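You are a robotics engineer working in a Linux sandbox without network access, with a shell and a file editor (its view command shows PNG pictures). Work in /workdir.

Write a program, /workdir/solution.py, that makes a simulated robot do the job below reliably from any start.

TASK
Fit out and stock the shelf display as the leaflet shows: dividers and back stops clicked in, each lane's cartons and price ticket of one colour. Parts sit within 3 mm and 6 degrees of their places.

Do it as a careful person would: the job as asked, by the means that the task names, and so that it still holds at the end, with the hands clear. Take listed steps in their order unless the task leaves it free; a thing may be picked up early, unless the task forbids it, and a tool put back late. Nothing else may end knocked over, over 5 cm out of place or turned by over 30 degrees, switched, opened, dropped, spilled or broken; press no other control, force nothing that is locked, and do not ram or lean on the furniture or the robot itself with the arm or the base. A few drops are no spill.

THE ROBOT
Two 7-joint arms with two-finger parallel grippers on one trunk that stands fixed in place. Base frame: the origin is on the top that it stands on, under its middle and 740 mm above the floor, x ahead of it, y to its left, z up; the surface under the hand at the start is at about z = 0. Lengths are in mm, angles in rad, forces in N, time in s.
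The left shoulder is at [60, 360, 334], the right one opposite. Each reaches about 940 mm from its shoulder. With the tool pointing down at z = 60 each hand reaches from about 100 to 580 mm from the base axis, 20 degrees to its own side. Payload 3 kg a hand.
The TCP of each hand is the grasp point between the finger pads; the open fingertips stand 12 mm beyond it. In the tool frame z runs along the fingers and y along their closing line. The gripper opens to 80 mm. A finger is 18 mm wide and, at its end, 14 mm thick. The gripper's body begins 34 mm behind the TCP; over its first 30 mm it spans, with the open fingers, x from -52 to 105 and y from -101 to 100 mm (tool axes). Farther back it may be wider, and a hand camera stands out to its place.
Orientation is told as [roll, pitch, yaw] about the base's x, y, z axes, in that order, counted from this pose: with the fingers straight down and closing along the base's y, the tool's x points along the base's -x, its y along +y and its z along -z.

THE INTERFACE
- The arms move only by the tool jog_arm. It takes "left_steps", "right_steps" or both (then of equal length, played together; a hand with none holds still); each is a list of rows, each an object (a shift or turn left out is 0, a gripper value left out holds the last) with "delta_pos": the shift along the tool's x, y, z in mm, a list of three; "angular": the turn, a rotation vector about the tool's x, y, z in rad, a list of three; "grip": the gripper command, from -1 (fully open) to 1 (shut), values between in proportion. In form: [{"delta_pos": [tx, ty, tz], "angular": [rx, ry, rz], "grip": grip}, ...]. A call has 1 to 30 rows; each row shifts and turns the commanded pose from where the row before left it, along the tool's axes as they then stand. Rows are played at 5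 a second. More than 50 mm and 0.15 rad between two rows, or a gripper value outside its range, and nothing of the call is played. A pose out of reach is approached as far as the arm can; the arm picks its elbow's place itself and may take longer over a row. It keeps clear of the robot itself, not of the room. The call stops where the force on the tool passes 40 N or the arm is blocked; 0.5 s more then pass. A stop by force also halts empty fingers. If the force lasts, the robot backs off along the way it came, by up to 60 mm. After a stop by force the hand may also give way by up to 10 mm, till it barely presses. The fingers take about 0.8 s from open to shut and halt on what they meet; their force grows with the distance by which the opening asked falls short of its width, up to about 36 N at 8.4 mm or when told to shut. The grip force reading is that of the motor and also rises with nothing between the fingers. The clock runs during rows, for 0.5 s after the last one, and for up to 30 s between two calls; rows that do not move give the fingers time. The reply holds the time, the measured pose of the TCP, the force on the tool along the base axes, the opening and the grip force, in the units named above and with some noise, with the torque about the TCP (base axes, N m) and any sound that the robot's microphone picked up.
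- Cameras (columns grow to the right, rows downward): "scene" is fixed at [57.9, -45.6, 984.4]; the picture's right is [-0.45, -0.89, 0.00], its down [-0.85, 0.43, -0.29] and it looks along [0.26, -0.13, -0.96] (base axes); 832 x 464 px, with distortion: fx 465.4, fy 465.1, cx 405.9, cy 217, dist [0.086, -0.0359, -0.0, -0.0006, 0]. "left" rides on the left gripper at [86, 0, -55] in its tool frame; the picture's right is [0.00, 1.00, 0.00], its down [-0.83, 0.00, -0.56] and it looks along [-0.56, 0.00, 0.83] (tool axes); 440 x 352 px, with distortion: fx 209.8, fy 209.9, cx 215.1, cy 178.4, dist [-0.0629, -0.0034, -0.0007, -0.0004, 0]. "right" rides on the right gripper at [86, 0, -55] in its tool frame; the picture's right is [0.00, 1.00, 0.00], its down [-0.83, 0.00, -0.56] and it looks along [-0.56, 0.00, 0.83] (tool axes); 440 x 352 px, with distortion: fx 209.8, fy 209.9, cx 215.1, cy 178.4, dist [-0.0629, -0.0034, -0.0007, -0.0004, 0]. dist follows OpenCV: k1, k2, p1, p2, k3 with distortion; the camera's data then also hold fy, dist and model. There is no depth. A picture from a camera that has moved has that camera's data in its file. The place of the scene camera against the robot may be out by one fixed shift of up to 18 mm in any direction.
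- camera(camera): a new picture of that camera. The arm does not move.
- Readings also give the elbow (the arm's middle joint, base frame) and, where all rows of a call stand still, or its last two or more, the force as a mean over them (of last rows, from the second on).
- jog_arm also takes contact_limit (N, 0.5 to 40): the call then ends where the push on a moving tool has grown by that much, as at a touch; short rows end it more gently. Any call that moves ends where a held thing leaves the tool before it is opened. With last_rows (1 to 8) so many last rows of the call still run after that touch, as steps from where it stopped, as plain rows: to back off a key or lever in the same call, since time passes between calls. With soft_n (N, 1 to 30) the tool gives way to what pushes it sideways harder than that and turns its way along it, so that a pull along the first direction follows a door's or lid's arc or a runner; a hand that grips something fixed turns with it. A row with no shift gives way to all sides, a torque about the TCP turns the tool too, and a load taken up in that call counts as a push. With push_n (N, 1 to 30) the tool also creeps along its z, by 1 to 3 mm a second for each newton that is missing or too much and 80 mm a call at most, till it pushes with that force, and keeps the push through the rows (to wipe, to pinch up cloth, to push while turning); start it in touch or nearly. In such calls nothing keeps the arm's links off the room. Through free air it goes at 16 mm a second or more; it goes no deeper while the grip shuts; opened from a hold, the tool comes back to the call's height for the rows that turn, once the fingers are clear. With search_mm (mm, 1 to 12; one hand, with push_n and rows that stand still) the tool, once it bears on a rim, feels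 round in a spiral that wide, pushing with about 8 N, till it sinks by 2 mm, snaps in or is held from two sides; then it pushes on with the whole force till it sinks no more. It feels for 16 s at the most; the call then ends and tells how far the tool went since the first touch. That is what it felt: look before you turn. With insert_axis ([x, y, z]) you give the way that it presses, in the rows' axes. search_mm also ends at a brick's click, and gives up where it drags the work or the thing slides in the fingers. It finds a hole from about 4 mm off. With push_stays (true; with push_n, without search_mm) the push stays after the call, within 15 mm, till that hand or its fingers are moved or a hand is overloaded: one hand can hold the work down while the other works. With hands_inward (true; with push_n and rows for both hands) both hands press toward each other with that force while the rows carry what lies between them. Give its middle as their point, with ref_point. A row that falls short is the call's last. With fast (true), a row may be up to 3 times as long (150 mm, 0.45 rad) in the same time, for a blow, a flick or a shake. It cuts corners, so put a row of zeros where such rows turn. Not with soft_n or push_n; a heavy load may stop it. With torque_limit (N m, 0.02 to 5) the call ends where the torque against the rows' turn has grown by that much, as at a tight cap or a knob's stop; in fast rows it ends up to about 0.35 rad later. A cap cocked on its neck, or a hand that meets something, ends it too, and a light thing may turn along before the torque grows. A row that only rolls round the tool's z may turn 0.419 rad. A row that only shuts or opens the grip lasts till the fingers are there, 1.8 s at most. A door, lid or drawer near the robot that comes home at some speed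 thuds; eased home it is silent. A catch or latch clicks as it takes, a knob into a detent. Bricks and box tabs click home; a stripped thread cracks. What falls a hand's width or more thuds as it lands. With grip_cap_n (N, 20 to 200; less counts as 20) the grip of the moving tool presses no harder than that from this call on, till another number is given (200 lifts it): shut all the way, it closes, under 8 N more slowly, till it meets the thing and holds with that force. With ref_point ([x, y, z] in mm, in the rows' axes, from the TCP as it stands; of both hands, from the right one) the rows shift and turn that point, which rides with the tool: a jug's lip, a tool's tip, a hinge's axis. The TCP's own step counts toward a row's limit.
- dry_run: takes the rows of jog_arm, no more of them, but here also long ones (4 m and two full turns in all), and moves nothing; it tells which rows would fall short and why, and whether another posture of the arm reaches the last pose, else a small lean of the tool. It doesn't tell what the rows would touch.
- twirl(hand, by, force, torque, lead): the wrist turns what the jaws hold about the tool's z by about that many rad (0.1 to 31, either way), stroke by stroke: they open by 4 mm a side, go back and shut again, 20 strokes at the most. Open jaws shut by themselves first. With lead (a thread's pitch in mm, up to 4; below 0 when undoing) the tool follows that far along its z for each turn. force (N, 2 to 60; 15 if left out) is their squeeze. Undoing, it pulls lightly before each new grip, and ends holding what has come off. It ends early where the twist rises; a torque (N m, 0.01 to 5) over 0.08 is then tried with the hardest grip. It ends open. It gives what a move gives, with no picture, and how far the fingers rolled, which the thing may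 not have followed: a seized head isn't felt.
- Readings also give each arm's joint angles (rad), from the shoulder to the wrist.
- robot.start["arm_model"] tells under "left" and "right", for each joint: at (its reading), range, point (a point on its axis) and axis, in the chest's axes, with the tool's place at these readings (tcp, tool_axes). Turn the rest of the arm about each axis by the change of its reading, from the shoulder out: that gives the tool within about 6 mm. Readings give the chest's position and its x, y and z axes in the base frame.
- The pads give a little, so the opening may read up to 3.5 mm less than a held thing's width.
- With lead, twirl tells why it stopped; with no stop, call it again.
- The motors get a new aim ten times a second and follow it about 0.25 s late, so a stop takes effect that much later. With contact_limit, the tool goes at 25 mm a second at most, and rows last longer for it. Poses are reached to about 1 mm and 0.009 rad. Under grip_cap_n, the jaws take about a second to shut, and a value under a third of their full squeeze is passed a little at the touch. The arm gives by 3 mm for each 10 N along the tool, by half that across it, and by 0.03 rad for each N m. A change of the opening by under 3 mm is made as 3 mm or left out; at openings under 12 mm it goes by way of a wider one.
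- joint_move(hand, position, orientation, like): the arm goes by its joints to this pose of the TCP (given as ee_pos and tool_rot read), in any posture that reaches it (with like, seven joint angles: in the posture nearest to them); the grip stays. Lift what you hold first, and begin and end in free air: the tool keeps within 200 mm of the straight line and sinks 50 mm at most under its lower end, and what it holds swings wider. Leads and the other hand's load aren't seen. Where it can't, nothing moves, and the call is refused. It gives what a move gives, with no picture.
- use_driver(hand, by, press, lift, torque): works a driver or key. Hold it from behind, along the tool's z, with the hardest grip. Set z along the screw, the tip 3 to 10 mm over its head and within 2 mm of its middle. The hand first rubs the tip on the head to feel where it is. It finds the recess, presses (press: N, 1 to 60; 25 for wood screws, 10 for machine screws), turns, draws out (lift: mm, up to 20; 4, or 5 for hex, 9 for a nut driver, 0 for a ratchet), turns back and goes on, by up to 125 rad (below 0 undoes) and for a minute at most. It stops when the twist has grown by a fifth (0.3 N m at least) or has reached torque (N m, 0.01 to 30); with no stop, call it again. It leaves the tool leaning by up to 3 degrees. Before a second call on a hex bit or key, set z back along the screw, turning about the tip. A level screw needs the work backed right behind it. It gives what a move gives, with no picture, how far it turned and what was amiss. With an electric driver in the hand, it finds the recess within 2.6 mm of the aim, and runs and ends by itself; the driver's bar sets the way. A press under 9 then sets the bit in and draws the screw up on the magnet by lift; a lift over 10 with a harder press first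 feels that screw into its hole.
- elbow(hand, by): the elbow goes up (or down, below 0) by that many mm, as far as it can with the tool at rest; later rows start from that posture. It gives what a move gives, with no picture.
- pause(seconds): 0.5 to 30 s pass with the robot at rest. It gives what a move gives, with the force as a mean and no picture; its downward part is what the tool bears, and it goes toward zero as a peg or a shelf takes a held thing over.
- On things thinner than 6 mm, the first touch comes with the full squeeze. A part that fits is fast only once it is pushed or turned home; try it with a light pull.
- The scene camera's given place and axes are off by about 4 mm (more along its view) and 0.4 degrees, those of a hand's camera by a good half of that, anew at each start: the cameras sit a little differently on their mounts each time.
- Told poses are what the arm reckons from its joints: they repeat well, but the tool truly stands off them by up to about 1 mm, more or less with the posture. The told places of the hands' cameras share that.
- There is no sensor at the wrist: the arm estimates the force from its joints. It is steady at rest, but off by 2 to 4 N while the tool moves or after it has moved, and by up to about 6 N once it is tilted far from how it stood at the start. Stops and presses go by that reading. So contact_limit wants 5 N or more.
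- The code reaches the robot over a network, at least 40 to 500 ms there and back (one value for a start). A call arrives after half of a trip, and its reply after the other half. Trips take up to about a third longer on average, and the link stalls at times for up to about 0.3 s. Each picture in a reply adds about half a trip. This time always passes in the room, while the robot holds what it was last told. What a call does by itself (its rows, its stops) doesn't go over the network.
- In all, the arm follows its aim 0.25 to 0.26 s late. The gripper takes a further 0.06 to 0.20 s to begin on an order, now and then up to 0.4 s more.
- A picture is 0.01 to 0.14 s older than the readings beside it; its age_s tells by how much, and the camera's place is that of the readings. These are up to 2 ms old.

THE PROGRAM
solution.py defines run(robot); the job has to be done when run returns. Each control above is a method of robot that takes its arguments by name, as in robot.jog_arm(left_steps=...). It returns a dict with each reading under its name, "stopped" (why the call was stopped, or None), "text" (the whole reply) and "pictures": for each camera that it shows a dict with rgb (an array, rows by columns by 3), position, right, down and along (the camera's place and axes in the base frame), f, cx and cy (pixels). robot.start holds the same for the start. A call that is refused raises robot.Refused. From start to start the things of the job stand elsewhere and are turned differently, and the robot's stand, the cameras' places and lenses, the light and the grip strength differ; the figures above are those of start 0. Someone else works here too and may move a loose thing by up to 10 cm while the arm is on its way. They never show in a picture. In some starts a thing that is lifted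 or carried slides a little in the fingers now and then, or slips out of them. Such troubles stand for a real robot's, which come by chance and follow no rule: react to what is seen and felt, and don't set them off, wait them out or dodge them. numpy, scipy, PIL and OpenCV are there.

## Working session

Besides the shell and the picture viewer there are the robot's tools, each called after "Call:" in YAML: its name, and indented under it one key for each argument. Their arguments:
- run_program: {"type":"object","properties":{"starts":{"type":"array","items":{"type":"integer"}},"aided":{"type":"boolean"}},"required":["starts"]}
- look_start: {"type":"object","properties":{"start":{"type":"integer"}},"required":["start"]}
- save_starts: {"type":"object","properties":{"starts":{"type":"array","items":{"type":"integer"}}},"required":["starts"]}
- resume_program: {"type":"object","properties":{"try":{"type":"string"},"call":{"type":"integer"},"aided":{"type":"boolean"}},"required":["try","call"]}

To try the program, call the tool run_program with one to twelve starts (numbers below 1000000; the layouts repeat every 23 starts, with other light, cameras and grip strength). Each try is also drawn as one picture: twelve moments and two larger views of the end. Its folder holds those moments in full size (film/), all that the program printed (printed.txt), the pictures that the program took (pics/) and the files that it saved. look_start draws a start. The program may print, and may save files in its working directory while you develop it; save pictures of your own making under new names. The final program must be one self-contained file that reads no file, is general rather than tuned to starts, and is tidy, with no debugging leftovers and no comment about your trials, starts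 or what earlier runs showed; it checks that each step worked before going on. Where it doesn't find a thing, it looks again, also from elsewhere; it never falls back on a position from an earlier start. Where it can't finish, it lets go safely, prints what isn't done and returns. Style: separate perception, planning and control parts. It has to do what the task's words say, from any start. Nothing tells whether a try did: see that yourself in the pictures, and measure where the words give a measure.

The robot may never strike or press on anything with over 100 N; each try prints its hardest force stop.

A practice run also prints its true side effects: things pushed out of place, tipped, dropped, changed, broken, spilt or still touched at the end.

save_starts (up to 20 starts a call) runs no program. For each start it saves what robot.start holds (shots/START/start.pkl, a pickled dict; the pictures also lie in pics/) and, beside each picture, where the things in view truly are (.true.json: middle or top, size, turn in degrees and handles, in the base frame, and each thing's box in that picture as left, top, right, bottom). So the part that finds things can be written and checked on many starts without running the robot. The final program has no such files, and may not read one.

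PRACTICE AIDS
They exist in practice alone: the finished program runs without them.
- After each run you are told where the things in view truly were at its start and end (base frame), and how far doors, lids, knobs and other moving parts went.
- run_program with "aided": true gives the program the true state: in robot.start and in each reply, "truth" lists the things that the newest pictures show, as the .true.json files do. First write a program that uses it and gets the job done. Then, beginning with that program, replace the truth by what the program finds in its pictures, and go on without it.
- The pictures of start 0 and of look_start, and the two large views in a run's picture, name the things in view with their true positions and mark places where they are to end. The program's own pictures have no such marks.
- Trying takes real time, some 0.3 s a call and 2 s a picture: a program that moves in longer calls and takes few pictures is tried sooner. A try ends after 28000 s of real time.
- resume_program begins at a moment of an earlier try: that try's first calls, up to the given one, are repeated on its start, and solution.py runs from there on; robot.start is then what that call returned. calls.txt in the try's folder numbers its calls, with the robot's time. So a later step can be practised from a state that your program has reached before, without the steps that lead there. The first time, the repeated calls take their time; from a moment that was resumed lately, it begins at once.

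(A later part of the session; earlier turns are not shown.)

View /tmp/v.png

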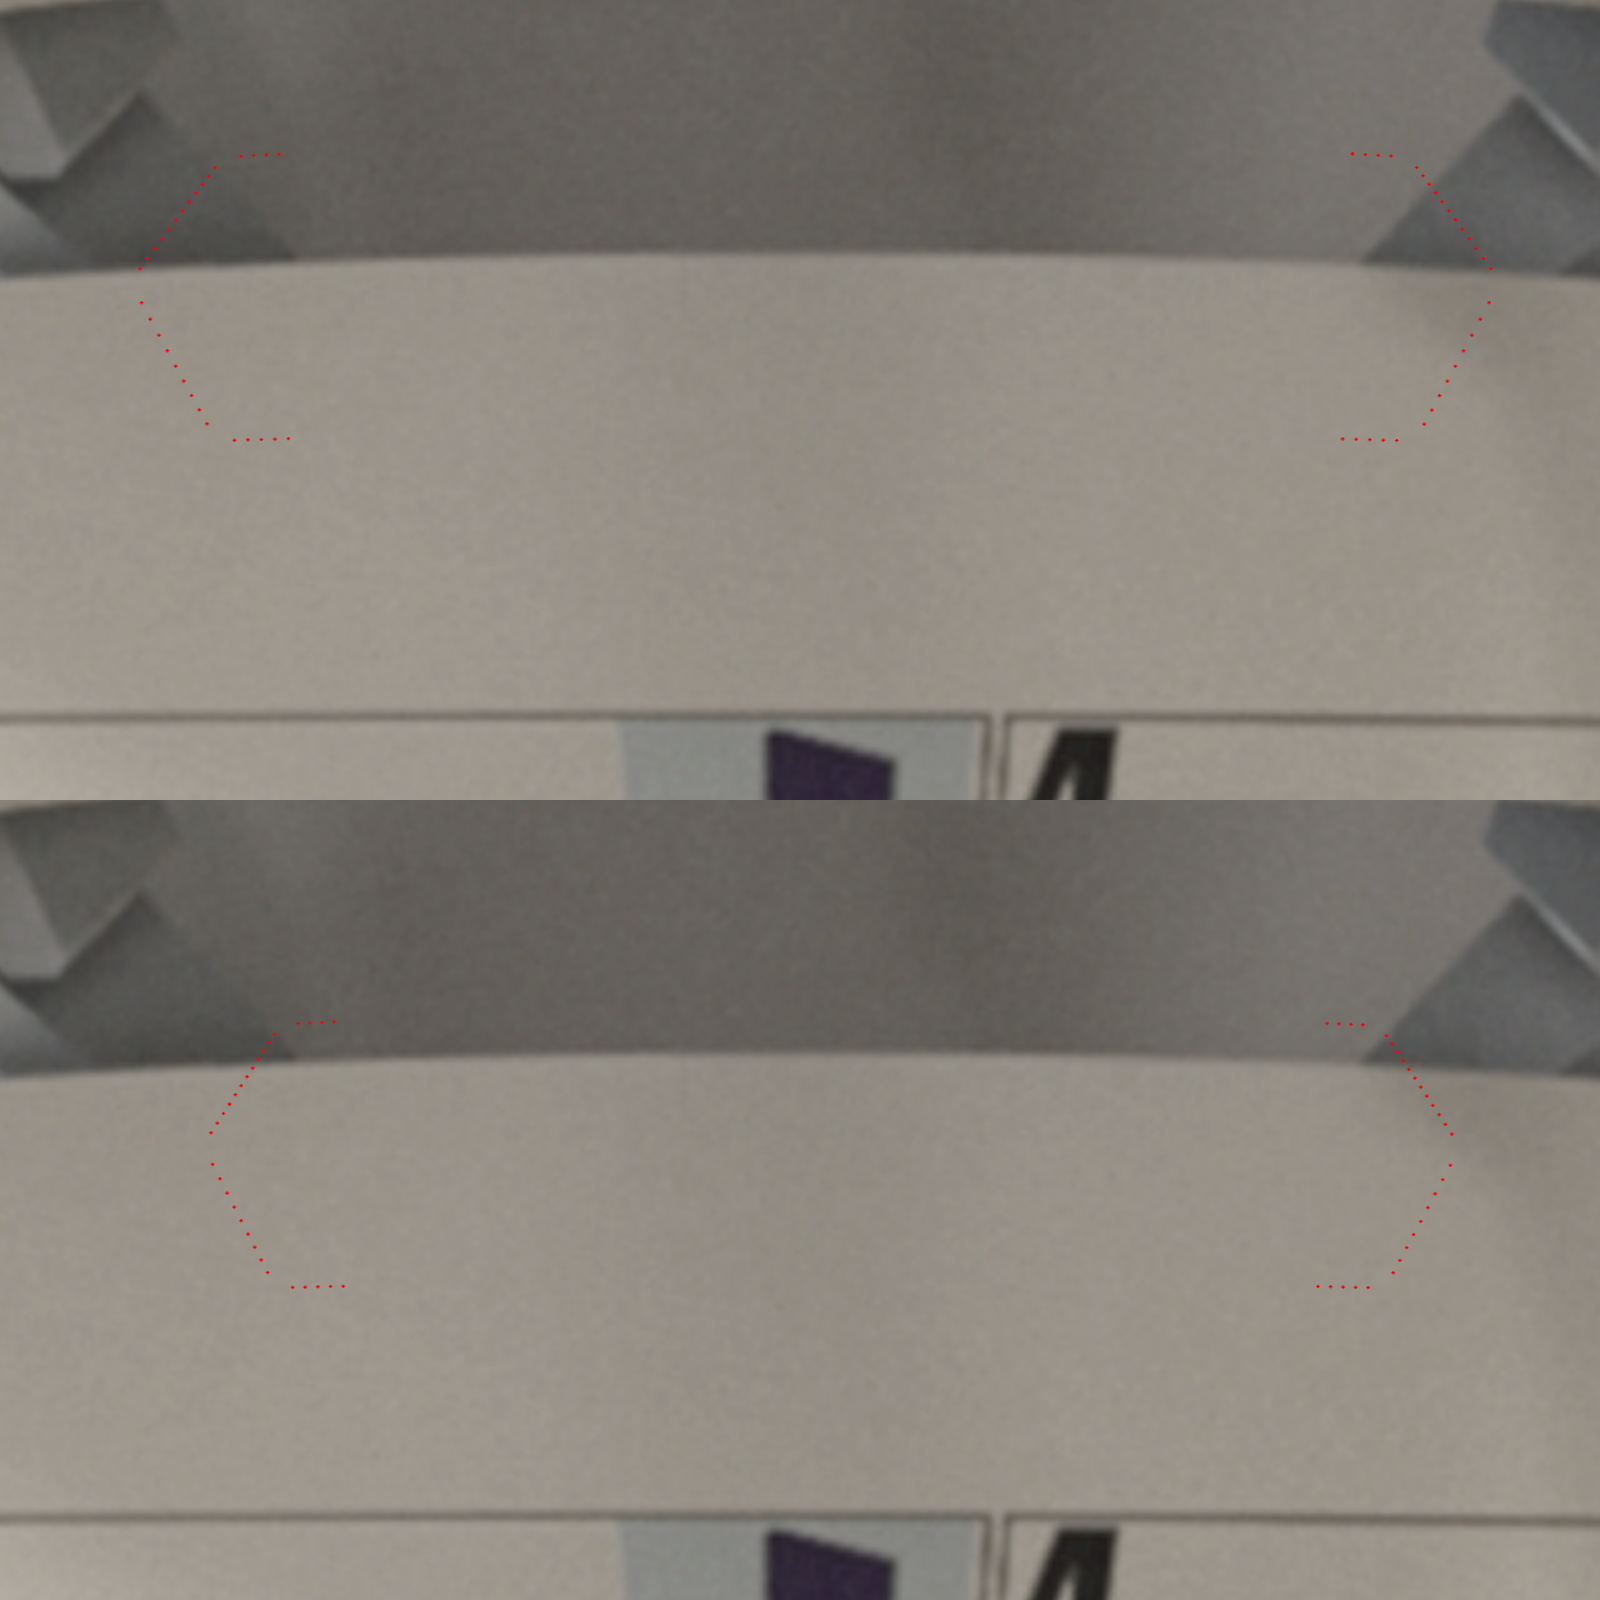

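```bash
cd /workdir && cat src/h_rig.py src/i_arms.py; grep -n "def note_walls" -A60 src/e_workplace.py
```

```text
# =============================================================================
# CONTROL: the robot's calls
# =============================================================================

class Setback(Exception):
    """A step did not work out; the job goes on from what it knows, after a new look at `point` if that is given."""

    def __init__(self, what, point=None):
        super().__init__(what)
        self.point = point


class Rig:
    """The robot's controls in terms of poses, with its latest readings."""

    def __init__(self, robot):
        self.robot, self.reply = robot, robot.start
        self.aim = {hand: self.tool(hand) for hand in HANDS}
        self.told_mount = {hand: inverse(self.tool(hand)) @ View(robot.start["pictures"][hand]).camera
                           for hand in HANDS}
        self.mount = dict(self.told_mount)
        self.snaps = 0
        self.is_cramped = False  # whether the last jog ended at the limits of the arm itself

    def _call(self, control, **arguments):
        reply = getattr(self.robot, control)(**arguments)
        self.snaps += sum(line.startswith("heard") and "snap" in line for line in reply.get("text", "").splitlines())
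        return reply

    def joints(self, hand):
        return np.array(self.reply[hand + "_joint angles"], float)

    def tool(self, hand):
        turn = Rotation.from_euler("xyz", self.reply[hand + "_tool_rot"]).as_matrix() @ TOOL_DOWN
        return pose(self.reply[hand + "_ee_pos"], turn)

    def opening(self, hand):
        return float(self.reply[hand + "_finger_gap"])

    def force(self, hand):
        return np.array(self.reply[hand + "_force"], float)

    def view(self, hand, picture):
        view = View(picture, hand, self.opening(hand), {side: self.joints(side) for side in HANDS})
        view.tool = view.camera @ inverse(self.told_mount[hand])
        view.mount_at(self.mount[hand])
        return view

    def look(self, hand):
        return self.view(hand, self._call("camera", camera=hand)["pictures"][hand])

    def hop(self, hand, joints):
        """A short move by the joints; tells whether the robot took it on."""
        tool = tool_pose(hand, joints)
        angles = Rotation.from_matrix(tool[:3, :3] @ TOOL_DOWN).as_euler("xyz")
        try:
            self.reply = self._call("joint_move", hand=hand, position=tool[:3, 3].tolist(),
                                    orientation=angles.tolist(), like=joints.tolist())
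        except self.robot.Refused:
            return False
        self.aim[hand] = self.tool(hand) if self.reply["stopped"] else tool
        if self.reply["stopped"]:
            raise Setback(f"the {hand} arm was {self.reply['stopped']}", self.aim[hand][:3, 3])
        return True

    def jog(self, hand, *tools, step=10.0, rest=0, **limits):
        """Moves the tool along straight lines by `step` mm a row, and tells whether it got there."""
        chain = spaced([self.aim[hand], *tools], step)
        chain += chain[-1:] * rest
        for first in range(0, len(chain) - 1, 30):
            some = chain[first:first + 31]
            self.reply = self._call("jog_arm", **{hand + "_steps": rows_along(some)}, **limits)
            here, stopped = self.tool(hand), self.reply["stopped"] or ""
            lag = 0 if stopped or "push_n" in limits else apart(here, some[-1])[0]
            self.is_cramped = ("robot's body" in stopped or "passed its limit" in stopped and "push_n" in limits
                               or lag > 8 and "contact_limit" in limits
                               or lag > 2 and any("out of reach" in key for key in self.reply))
            if "row's line" in stopped:
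                self.aim[hand] = min(spaced(some, 0.2), key=lambda tool: apart(tool, here)[0])
            else:
                self.aim[hand] = here if stopped or self.is_cramped or "push_n" in limits else some[-1]
            if stopped or self.is_cramped:
                return False
        return True

    def press(self, hand, force, *tools, rest=10, **feeling):
        """Pushes straight down, on the spot or along a way; tells whether feeling round has found a hole."""
        down = (-self.aim[hand][2, :3]).tolist()
        self.jog(hand, *tools, step=3, rest=rest, push_n=force, insert_axis=down, **feeling)
        return "held from two sides" in (self.reply["stopped"] or "")

    def corrected(self, hand, tool):
        """What to aim at to reach a tool pose, given by how much the arm now lags behind its aim."""
        aim, here = self.aim[hand], self.tool(hand)
        return pose(tool[:3, 3] + aim[:3, 3] - here[:3, 3], aim[:3, :3] @ here[:3, :3].T @ tool[:3, :3])

    def set_fingers(self, hand, opening, **limits):
        command = float(np.clip(1 - 2 * opening / FULL_OPENING, -1, 1))
        self.reply = self._call("jog_arm", **{hand + "_steps": [{"grip": command}]}, **limits)


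def rows_along(tools):
    changes = [inverse(a) @ b for a, b in zip(tools, tools[1:])]
    return [{"delta_pos": change[:3, 3].tolist(), "angular": rotvec_of(change[:3, :3]).tolist()} for change in changes]


# =============================================================================
# CONTROL: moving through free space and looking round
# =============================================================================

SURVEY_HEIGHT = 410.0
LONGEST_HOP = 520.0
SIDES = QUARTER + np.array([0.75, -0.75, np.pi])  # headings in a thing's frame: twice at its front, once at its back


class NoWay(Setback):
    pass


class Arms:
    """Moves one arm at a time round what is known of the workplace."""

    def __init__(self, rig, place):
        self.rig, self.place = rig, place
        self.hold = self.felt_at = None
        self.rng = np.random.default_rng(0)

    def load(self):
        """The boxes of the part that a hand holds."""
        return self.hold.boxes().at(self.rig.tool(self.hold.hand)) if self.hold else Boxes()

    def is_gripping(self, hand, grasp):
        return max(grasp.width - 4.0, 1.0) < self.rig.opening(hand) < grasp.span + 2.5

    def take_hold(self, hold):
        self.hold, self.felt_at = hold, self.rig.tool(hold.hand) @ hold.pose

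    def check_hold(self):
        """Notes where the held part has got to, or that it has slipped out."""
        hold = self.hold
        if hold and not self.is_gripping(hold.hand, hold.grasp):
            self.drop_hold("slipped out of the fingers")
        if hold:
            self.take_hold(hold)

    def drop_hold(self, why):
        """The held part counts as lost, halfway along its way since it was last felt."""
        hold, self.hold = self.hold, None
        hold.part.pose = between(self.felt_at, self.rig.tool(hold.hand) @ hold.pose, 0.5)
        self.place.lose(hold.part)
        raise Setback(f"the {hold.part.name} {why}", hold.part.middle())

    def look(self, hand):
        """A picture in which a held part is blanked out."""
        return self.rig.look(hand).without(self.load().grown(1.0))

    def space(self, hand, height=TALLEST_PART, other=None):
        """The room for an arm that is to stay above a height."""
        obstacles, load = self.place.room(height) + self.place.things(fine=False), None
        if self.hold and self.hold.hand == hand:
            load = spheres_round(self.hold.boxes())
        elif other is None:
            obstacles += self.load()
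        return Space(hand, obstacles, self.rig.joints(other_hand(hand)) if other is None else other, load)

    def go(self, hand, joints):
        """Goes to a posture, keeping above the parts as far as the way's two ends allow."""
        space, ends = self.space(hand), np.array([self.rig.joints(hand), joints])
        lowest = (sphere_places(hand, ends, space.load)[..., 2] - space.radius)[:, space.link >= 2].min()
        space = self.space(hand, np.clip(lowest - 15, 0, TALLEST_PART))
        way = space.way(*ends, self.rng, margin=25.0) or space.way(*ends, self.rng, margin=11.0)
        if way is None:
            raise NoWay(f"the {hand} arm finds no free way")
        for goal in way:
            start = self.rig.joints(hand)
            count = int(np.ceil(np.linalg.norm((goal - start) * JOINT_SWEEP) / LONGEST_HOP))
            for k in range(count):
                self._hop(hand, start + (goal - start) * (k + 1) / count)
                self.check_hold()

    def _hop(self, hand, joints, halvings=2):
        """One move by the joints; if that is refused, shorter ones, and in the end rows of the tool."""
        start = self.rig.joints(hand)
        if self.rig.hop(hand, joints):
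            return
        if halvings:
            self._hop(hand, (start + joints) / 2, halvings - 1)
            self._hop(hand, joints, halvings - 1)
            return
        self.rig.jog(hand, *[tool_pose(hand, q) for q in np.linspace(start, joints, 5)[1:]], step=15)
        if np.linalg.norm((self.rig.joints(hand) - joints) * JOINT_SWEEP) > 150:
            raise NoWay(f"the {hand} arm does not reach a posture")

    def rise(self, hand, height):
        """Draws the hand straight up, as far as that is within easy reach."""
        tool, joints = self.rig.aim[hand], self.rig.joints(hand)
        for _ in range(int(np.ceil((height - tool[2, 3]) / 20))):
            joints, reached = follow(hand, joints, shifted(tool, 20 * Z))
            if not reached or limit_margin(joints) < 0.03:
                break
            tool = shifted(tool, 20 * Z)
        if tool is not self.rig.aim[hand]:
            self.rig.jog(hand, tool, step=20)

    def park(self, hand):
        if np.abs(self.rig.joints(hand) - PARKED).max() > 0.15:
            self.rise(hand, TALLEST_PART + 50)
            self.go(hand, PARKED)

    def look_from(self, hands, cameras):
        """A picture from the first of the camera poses that one of the hands can take, or None."""
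        spaces = [self.space(hand, other=PARKED) for hand in hands]
        for camera, space in itertools.product(cameras, spaces):
            hand = space.hand
            joints, cost = space.viewing_postures(camera, self.rig.mount[hand])
            if len(joints):
                with contextlib.suppress(NoWay):
                    self.park(other_hand(hand))
                    self.rise(hand, TALLEST_PART + 50)
                    effort = np.linalg.norm((joints - self.rig.joints(hand)) * JOINT_SWEEP, axis=1) / 1000
                    self.go(hand, joints[np.argmin(cost + effort)])
                    if self.rig.opening(hand) < 60 and not (self.hold and self.hold.hand == hand):
                        self.rig.set_fingers(hand, FULL_OPENING)
                    return self.look(hand)
        return None

    def look_round(self, point, distance, headings, tilts=(0.55, 0.35, 0.8)):
        """Pictures of a spot on the bench from several sides."""
        hands, point = nearest_hands(point[1]), np.array([*point[:2], 30.0])
        views = [self.look_from(hands, cameras_round(point, distance, heading, tilts)) for heading in headings]
        return [view for view in views if view]

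    def sweep(self, columns):
        """Pictures of the bench from high up: along each column from the near side and from the far side."""
        views = []
        for hand in HANDS:
            mine = [y for y in columns if nearest_hands(y)[0] == hand]
            for x, y, heading in [(250, y, 0.0) for y in mine] + [(540, y, np.pi) for y in mine[::-1]]:
                cameras = [camera_pose((x + shift, y, SURVEY_HEIGHT), heading + turn, 0.35)
                           for shift in (0, 50, -50) for turn in (0, 0.4, -0.4)]
                views.append(self.look_from([hand], cameras))
        return [view for view in views if view]


def nearest_hands(y):
    return HANDS if y > -60 else HANDS[::-1]
168:    def note_walls(self, views):
169-        """The walls stand where the bench is seen to end, and beyond wherever the arms have been."""
170-        arms = np.vstack([sphere_places(hand, views[0].joints[hand]) for hand in HANDS])
171-        radius = np.tile(SPHERES[:, 3], 2)
172-        ahead, right = bench_ends(views)
173-        self.ahead, self.right = max(ahead, (arms[:, 0] + radius).max()), min(right, (arms[:, 1] - radius).min())
174-
175-    def read_survey(self, views):
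176-        """Finds the kit as it was laid out; loose parts that are not found count as lost."""
177-        self.leaflet, self.lanes = find_leaflet(views)
178-        headers = find_loose(views, HEADER, "yellow", HEADER.rests[:1], self.holder_height, Boxes())[:2]
179-        racks = [where @ like @ inverse(RACK.stands[-1][1]) for _, where in headers for like in HEADER.likenesses]
180-        stops = find_loose(views, STOP, "purple", STOP.rests[:1], self.holder_height, Boxes())[:3]
181-        trays = [where @ inverse(stand) for _, where in stops for stand in TRAY_STOPS]
182-        poses = {BASE: find_base(views), RACK: find_holder(holder_model(RACK), racks, views),
183-                 TRAY: find_holder(holder_model(TRAY), trays, views)}
184-        self.boards = {board: where for board, where in poses.items() if where is not None}
185-        self.homes = dict(self.boards)
186-        self.parts = [Part(kind, kind.colours[0], where @ stand)
187-                      for board, where in self.boards.items() for kind, stand in board.stands]
188-        tickets = [part for part in self.parts if part.kind is TICKET]
189-        for ticket, colour in zip(tickets, ticket_colours(views, [part.pose for part in tickets], self.things(tickets))):
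190-            ticket.colour = colour
191-        self.lost = []
192-        for kind, colour, count in [(STOP, "purple", 3)] + [(CARTON, colour, 2) for colour in LANE_COLOURS]:
193-            found = find_loose(views, kind, colour, kind.rests, self.floor_at, self.things())
194-            found = [Part(kind, colour, where) for score, where in found[:count] if score > 0.12]
195-            self.parts += found
196-            self.lost += [Part(kind, colour, pose(BENCH_MIDDLE)) for _ in range(count - len(found))]
197-
198-    def missing(self):
199-        """What has not been found and cannot be done without."""
200-        return ["leaflet"] * (self.leaflet is None) + [board.name for board in (BASE, RACK, TRAY) if board not in self.boards]
201-
202-    def marks(self):
203-        """Things that stand flat and sharp enough to calibrate the cameras on."""
204-        return ([(BASE_EDGES[::2] if board is BASE else holder_model(board)[0], where) for board, where in self.boards.items()]
205-                + [(part.edges, part.pose) for part in self.parts if part.kind is CARTON and part.pose[2, 2] > 0.999])
```

```bash
cd /workdir && python3 - <<'E'
exec(open('dev/sub.py').read())
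sub('e_finding.py','''def rough_mount(view, told):
    """A hand camera's place on its tool, from where a picture shows the finger pads."""
    view.camera, view.depth[:] = view.tool @ told, np.inf
    traces = Traces(view, pad_edges(view.opening).at(view.tool), reach=20)
    trials = grid_of(np.arange(-6.5, 6.6, 0.5), np.arange(-6.5, 6.6, 0.5), np.arange(-9, 11.1, 1.0))
    slope = -traces.sensitivity(view.eye)[:, :3] @ view.camera[:3, :3]
    return told @ pose(trials[traces.merit(trials @ slope.T).argmax()])
''','''def pad_traces(view, reach):
    """The traces of the finger pads, which otherwise count as being in the picture's way."""
    whole = copy.copy(view)
    whole.depth = np.full_like(view.depth, np.inf)
    return Traces(whole, pad_edges(view.opening).at(view.tool), reach=reach)


def rough_mounts(views, told):
    """The cameras' places on their tools, from where the pictures show the finger pads."""
    trials = grid_of(np.arange(-6.5, 6.6, 0.5), np.arange(-6.5, 6.6, 0.5), np.arange(-9, 11.1, 1.0))
    merit = {hand: -0.01 * np.linalg.norm(trials, axis=1) for hand in HANDS}
    for view in views:
        view.camera = view.tool @ told[view.hand]
        traces = pad_traces(view, 20)
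        slope = -traces.sensitivity(view.eye)[:, :3] @ view.camera[:3, :3]
        merit[view.hand] += traces.merit(trials @ slope.T)
    return {hand: told[hand] @ pose(trials[merit[hand].argmax()]) for hand in HANDS}
''','''            view.camera, depth = view.tool @ mount(view.hand), view.depth
            view.depth = np.full_like(depth, np.inf)
            found = [(Traces(view, pad_edges(view.opening).at(view.tool), reach=5), None)]
            view.depth = depth
''','''            view.camera = view.tool @ mount(view.hand)
            found = [(pad_traces(view, 5), None)]
''')
sub('l_job.py','''        self._calibrate(views, {view.hand: rough_mount(view, rig.told_mount[view.hand]) for view in views}, [])
''','','''            views += self.arms.sweep(place.right + columns)
''','''            views += self.arms.sweep(place.right + columns)
            self._calibrate(views, rough_mounts(views, rig.told_mount), [])
''')
E
cat > /tmp/cal.py <<'E'
exec(open('dev/load.py').read())
import re
keys=[(int(d.split('/')[-1][:3]),int(d.split('start')[-1])) for r in (51,50,49) for d in sorted(glob.glob(f'/workdir/runs/0{r}_*'))]
k=int(sys.argv[1])
for key in keys[k::2]:
    t=time.time()
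    R=Run(key); rig=R.rig; old=dict(rig.mount); rig.mount=dict(rig.told_mount); W0=R.place(min(R.st))
    end=int([l for l in R.trace if 'SURVEYED' in l][0].split()[0])
    V=[]
    for h,x in zip(HANDS,R.first):
        rig.reply=x['read']; V.append(rig.view(h,x))
    W=Workplace(); W.note_walls(V); w0=(W.ahead,W.right)
    V+=[R.view(c) for c in R.calls(0,end)]
    def cal(m,marks):
        rig.mount=calibrate(V,m,marks,W.things() if marks else Boxes())
        for v in V: v.mount_at(rig.mount[v.hand])
    cal(rough_mounts(V,rig.told_mount),[]); W.note_walls(V); W.read_survey(V); cal(rig.mount,W.marks())
    print(key,len(V),np.round(w0),(W.ahead,W.right),(W0.ahead,W0.right),*[f"{h[0]} {D(inverse(old[h])@rig.mount[h])[:3]} m{np.mean([pad_traces(v,3).matched().mean() for v in V[2:] if v.hand==h]):.2f}" for h in HANDS],len(W.lost),W.missing(),round(time.time()-t),flush=True)
E
(python3 /tmp/cal.py 0 > /tmp/cal0.txt 2>&1 &  python3 /tmp/cal.py 1 > /tmp/cal1.txt 2>&1; wait); cat /tmp/cal0.txt /tmp/cal1.txt | sed 's/np.float64//g'
```

```text
Still running in the background as job /tmp/bash_jobs.1000/bf52892abc24 (pid 31504).
```

```bash
cat /tmp/cal0.txt /tmp/cal1.txt | sed 's/np.float64//g'; ps aux --sort=-%cpu | head -5; env | grep -i thread
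```

```text
(51, 100) 10 [ 732. -792.] ((744.0), (-792.0)) ((744.0), (-792.0)) l [-0.  0. -0.] m0.84 r [-0. -0.  0.] m0.93 0 [] 39
(51, 150) 10 [ 746. -592.] ((746.338302557611), (-596.0)) ((746.338302557611), (-596.0)) l [ 0.  0. -0.] m0.93 r [ 0.  0. -0.] m0.96 0 [] 40
(51, 94) 10 [ 746. -656.] ((746.338302557611), (-692.0)) ((746.338302557611), (-692.0)) l [-0.01  0.   -0.  ] m0.85 r [0.01 0.   0.  ] m0.96 0 [] 39
(51, 96) 10 [ 736. -896.] ((744.0), (-896.0)) ((744.0), (-896.0)) l [-0.  0. -0.] m0.88 r [0. 0. 0.] m0.90 0 [] 36
(51, 98) 10 [ 740. -700.] ((744.0), (-692.0)) ((744.0), (-692.0)) l [-0.   -0.01 -0.  ] m0.80 r [0.01 0.   0.  ] m0.95 0 [] 45
(50, 83) 10 [ 744. -592.] ((740.0), (-592.0)) ((740.0), (-592.0)) l [-0. -0.  0.] m0.93 r [-0.  0. -0.] m0.95 0 [] 48
(50, 85) 10 [ 744. -592.] ((744.0), (-592.0)) ((740.0), (-592.0)) l [ 0.01  0.   -0.  ] m0.92 r [ 0.  0. -0.] m0.95 0 [] 57
(50, 87) 10 [ 732. -640.] ((740.0), (-644.0)) ((740.0), (-644.0)) l [-0.01 -0.   -0.  ] m0.88 r [ 0. -0. -0.] m0.93 0 [] 52
(50, 89) 10 [ 740. -992.] ((740.0), (-992.0)) ((740.0), (-992.0)) l [-0.    0.   -0.01] m0.80 r [ 0. -0. -0.] m0.93 0 [] 48
(50, 91) 10 [ 746. -596.] ((746.338302557611), (-592.0)) ((746.338302557611), (-592.0)) l [-0.  0.  0.] m0.93 r [-0.  0. -0.] m0.95 0 [] 45
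(49, 71) 10 [ 746. -652.] ((746.3461903315751), (-696.0)) ((746.3461903315751), (-696.0)) l [ 0.  0. -0.] m0.92 r [0.01 0.   0.  ] m0.95 0 [] 39
(49, 73) 10 [ 740. -892.] ((744.0), (-892.0)) ((744.0), (-892.0)) l [-0.    0.01  0.  ] m0.94 r [-0. -0.  0.] m0.95 0 [] 46
(51, 101) 10 [ 736. -892.] ((744.0), (-892.0)) ((740.0), (-892.0)) l [-0. -0.  0.] m0.88 r [ 0. -0. -0.] m0.93 0 [] 37
(51, 93) 10 [ 736. -688.] ((744.0), (-692.0)) ((744.0), (-696.0)) l [ 0.02 -0.01 -0.01] m0.86 r [-0.    0.01 -0.  ] m0.96 0 [] 48
(51, 95) 10 [ 736. -592.] ((740.0), (-592.0)) ((740.0), (-592.0)) l [-0.19  2.67 -3.42] m0.91 r [0.   0.01 0.01] m0.93 0 [] 43
(51, 97) 10 [ 744. -692.] ((740.0), (-692.0)) ((740.0), (-692.0)) l [-0.  0. -0.] m0.82 r [-0. -0. -0.] m0.93 0 [] 36
(51, 99) 10 [ 740. -692.] ((740.0), (-692.0)) ((740.0), (-692.0)) l [-0. -0.  0.] m0.88 r [-0. -0.  0.] m0.94 0 [] 46
(50, 84) 10 [ 744. -892.] ((744.0), (-896.0)) ((744.0), (-896.0)) l [-0.    0.01 -0.  ] m0.84 r [-0. -0. -0.] m0.95 0 [] 47
(50, 86) 10 [ 736. -892.] ((744.0), (-896.0)) ((744.0), (-896.0)) l [-0. -0. -0.] m0.83 r [ 0. -0.  0.] m0.89 0 [] 42
(50, 88) 10 [ 740. -692.] ((744.0), (-696.0)) ((744.0), (-696.0)) l [ 0. -0.  0.] m0.88 r [-0.  0.  0.] m0.94 0 [] 46
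(50, 90) 10 [ 744. -692.] ((744.0), (-692.0)) ((744.0), (-692.0)) l [-0.  0.  0.] m0.89 r [ 0.  0. -0.] m0.95 0 [] 51
(50, 92) 10 [ 744. -692.] ((744.0), (-692.0)) ((744.0), (-692.0)) l [0. 0. 0.] m0.86 r [-0.01 -0.01 -0.01] m0.91 0 [] 51
(49, 72) 10 [ 744. -596.] ((740.0), (-592.0)) ((744.0), (-592.0)) l [0. 0. 0.] m0.94 r [ 0.  0. -0.] m0.93 0 [] 47
(49, 74) 10 [ 740. -692.] ((740.0), (-692.0)) ((740.0), (-692.0)) l [-0.    0.   -0.01] m0.90 r [0.   0.01 0.  ] m0.94 0 [] 50
USER       PID %CPU %MEM    VSZ   RSS TTY      STAT START   TIME COMMAND
root        51  2.0  0.0      0     0 ?        S    Jan03  32:32 [kswapd0]
```

```bash
cd /workdir && kill -- -$(cat /tmp/bash_jobs.1000/bf52892abc24/pid) 2>/dev/null; sleep 1; pkill -f /tmp/cal.py; sed -i 's/if W: g.mount\[h\]=rough_mount(W\[0\],g.told_mount\[h\])/if W: g.mount[h]=rough_mounts(W,g.told_mount)[h]/' dev/load.py
cat src/*.py > solution.py && python3 -c "
import ast,re
s=open('solution.py').read(); t=ast.parse(s)
names=set(re.findall(r'[A-Za-z_]\w*',s))
from collections import Counter
c=Counter(re.findall(r'[A-Za-z_]\w*',s))
defs=[n.name for n in ast.walk(t) if isinstance(n,(ast.FunctionDef,ast.ClassDef))]
defs+=[x.id for n in t.body if isinstance(n,ast.Assign) for tt in n.targets for x in ast.walk(tt) if isinstance(x,ast.Name)]
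defs+=[(a.asname or a.name) for n in t.body if isinstance(n,(ast.Import,ast.ImportFrom)) for a in n.names]
print('unused',[d for d in defs if c[d]<2 and not d.startswith('__')])
print('longest',max(map(len,s.split('\n'))),len(s.split('\n')))
import importlib.util
sp=importlib.util.spec_from_file_location('sol','solution.py'); m=importlib.util.module_from_spec(sp); import sys; sys.modules['sol']=m; sp.loader.exec_module(m); print('ok')
"; grep -n -i -E "truth|trial[s ]|debug|open\(|pickle|todo|start [0-9]|run [0-9]|earlier|print\(" solution.py | grep -v "trials\b.*=" | cut -c1-170; head -40 solution.py; rm -rf __pycache__; ps aux --sort=-%cpu | head -3 | cut -c1-150
```

```text
unused []
longest 130 3342
ok
692:    merit = sum(traces.merit((trials * doubt) @ slope.T) for traces, slope in found)
693:    amount = trials[(merit * (1 - 0.06 * (trials ** 2).sum(1))).argmax()] * doubt
968:        merit[view.hand] += traces.merit(trials @ slope.T)
969:    return {hand: told[hand] @ pose(trials[merit[hand].argmax()]) for hand in HANDS}
1085:                trials.append((best, flat_pose(*spot[:2], yaw, floor) @ rest))
1086:        found += distinct([trial for trial in trials if trial[0] > 0.4], kind, 12, 0.5)[:3]
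2187:    """Each trial yields rising costs and at last its plan; the cheapest goes on, and those far on are favoured."""
2188:    queue = [(0.0, 0, k, trial) for k, trial in enumerate(trials)]
2190:        _, stage, k, trial = heapq.heappop(queue)
2200:    """A trial of the accesses (station, hand, grasp, taking), quick checks first; returns the cost and the accesses."""
2286:    return cheapest(trials, limit)
3220:            print(f"Nothing is done, as this was not found: {', '.join(self.place.missing())}.")
3258:            print(f"Not done: the {seat.kind.name} at {seat.pose[:2, 3]} on the base.")
3303:            print(setback)
3313:                print(setback)
import contextlib
import copy
import functools
import heapq
import itertools
from collections import Counter
from dataclasses import dataclass, field, replace

import cv2
import numpy as np
from scipy.ndimage import gaussian_filter
from scipy.spatial.transform import Rotation

# =============================================================================
# GEOMETRY  (mm, rad; a pose is a 4 x 4 matrix)
# =============================================================================

X, Y, Z = np.eye(3)
TOOL_DOWN = np.diag([-1.0, 1.0, -1.0])


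def _plane_turn(angle, i, j):
    angle = np.asarray(angle, float)
    turn = np.zeros(angle.shape + (3, 3))
    turn[..., i, i] = turn[..., j, j] = np.cos(angle)
    turn[..., j, i] = np.sin(angle)
    turn[..., i, j] = -np.sin(angle)
    turn[..., 3 - i - j, 3 - i - j] = 1.0
    return turn


def rot_x(angle):
    return _plane_turn(angle, 1, 2)


def rot_y(angle):
    return _plane_turn(angle, 2, 0)


def rot_z(angle):
USER       PID %CPU %MEM    VSZ   RSS TTY      STAT START   TIME COMMAND
root        51  2.0  0.0      0     0 ?        S    Jan03  32:32 [kswapd0]
```

```bash
cd /workdir && grep -h "PRINT refused" runs/04[0-9]_*/trace.txt runs/05*/trace.txt | awk '{$1="";$2="";$5=""; print}' | cut -c1-70 | sed 's/\[.*//' | sort | uniq -c | sort -rn | head; grep -n "class Workplace" -A16 src/e_workplace.py; head -c 600 src/a_geometry.py | head -5; cat dev/build.sh
```

```text
    249   PRINT refused  joint_move it found no way there; nothing moved 
41:class Workplace:
42-    """The bench and the things on it, as the pictures have shown them."""
43-
44-    def __init__(self):
45-        self.ahead = self.right = 0.0
46-        self.leaflet = self.lanes = None
47-        self.boards, self.homes = {}, {}  # their poses now, and before the robot slid them
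48-        self.parts, self.lost = [], []
49-        self.out_of_reach = []  # hands, and the spots that they have failed to get to
50-
51-    @property
52-    def base(self):
53-        return self.boards[BASE]
54-
55-    def left(self):
56-        """Where the kit ends to the left; other people's things may stand beyond."""
57-        return max(board.plate.at(where).corners()[..., 1].max() for board, where in self.boards.items()) + 25
import contextlib
import copy
import functools
import heapq
import itertools
#!/bin/bash
# build.sh [extra.py ...]  -> development build with tracing
cd /workdir; cat src/*.py dev/trace.py "$@" dev/hook.py > solution.py; python3 -m py_compile solution.py && echo built
```

```bash
cd /workdir && python3 - <<'E'
exec(open('dev/sub.py').read())
sub('l_job.py','''        self.survey()
        if self.place.missing():
''','''        try:
            self.survey()
        except Setback as setback:
            print(setback)
        if self.place.missing():
''')
sub('a_geometry.py','''import contextlib
''','''"""Fits out and stocks the shelf display, step by step as its leaflet shows.

Perception fits models of the kit to the hand cameras' pictures. Planning picks the grasps, regrasps and free ways.
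Control takes and seats each part, checks by sight, touch and sound that it is home, and looks again if it is not.
"""
import contextlib
''')
E
cat src/*.py > solution.py && python3 -c "
import importlib.util,sys
sp=importlib.util.spec_from_file_location('sol','solution.py'); m=importlib.util.module_from_spec(sp); sys.modules['sol']=m; sp.loader.exec_module(m); print('ok')"; rm -rf __pycache__; rm -rf /tmp/src052; cp -r src /tmp/src052; df -h /workdir | tail -1; free -m | head -2
```

```text
ok
/dev/vda        252G   11G   71G  14% /
               total        used        free      shared  buff/cache   available
Mem:            3984         433        3114          13         704        3551
```

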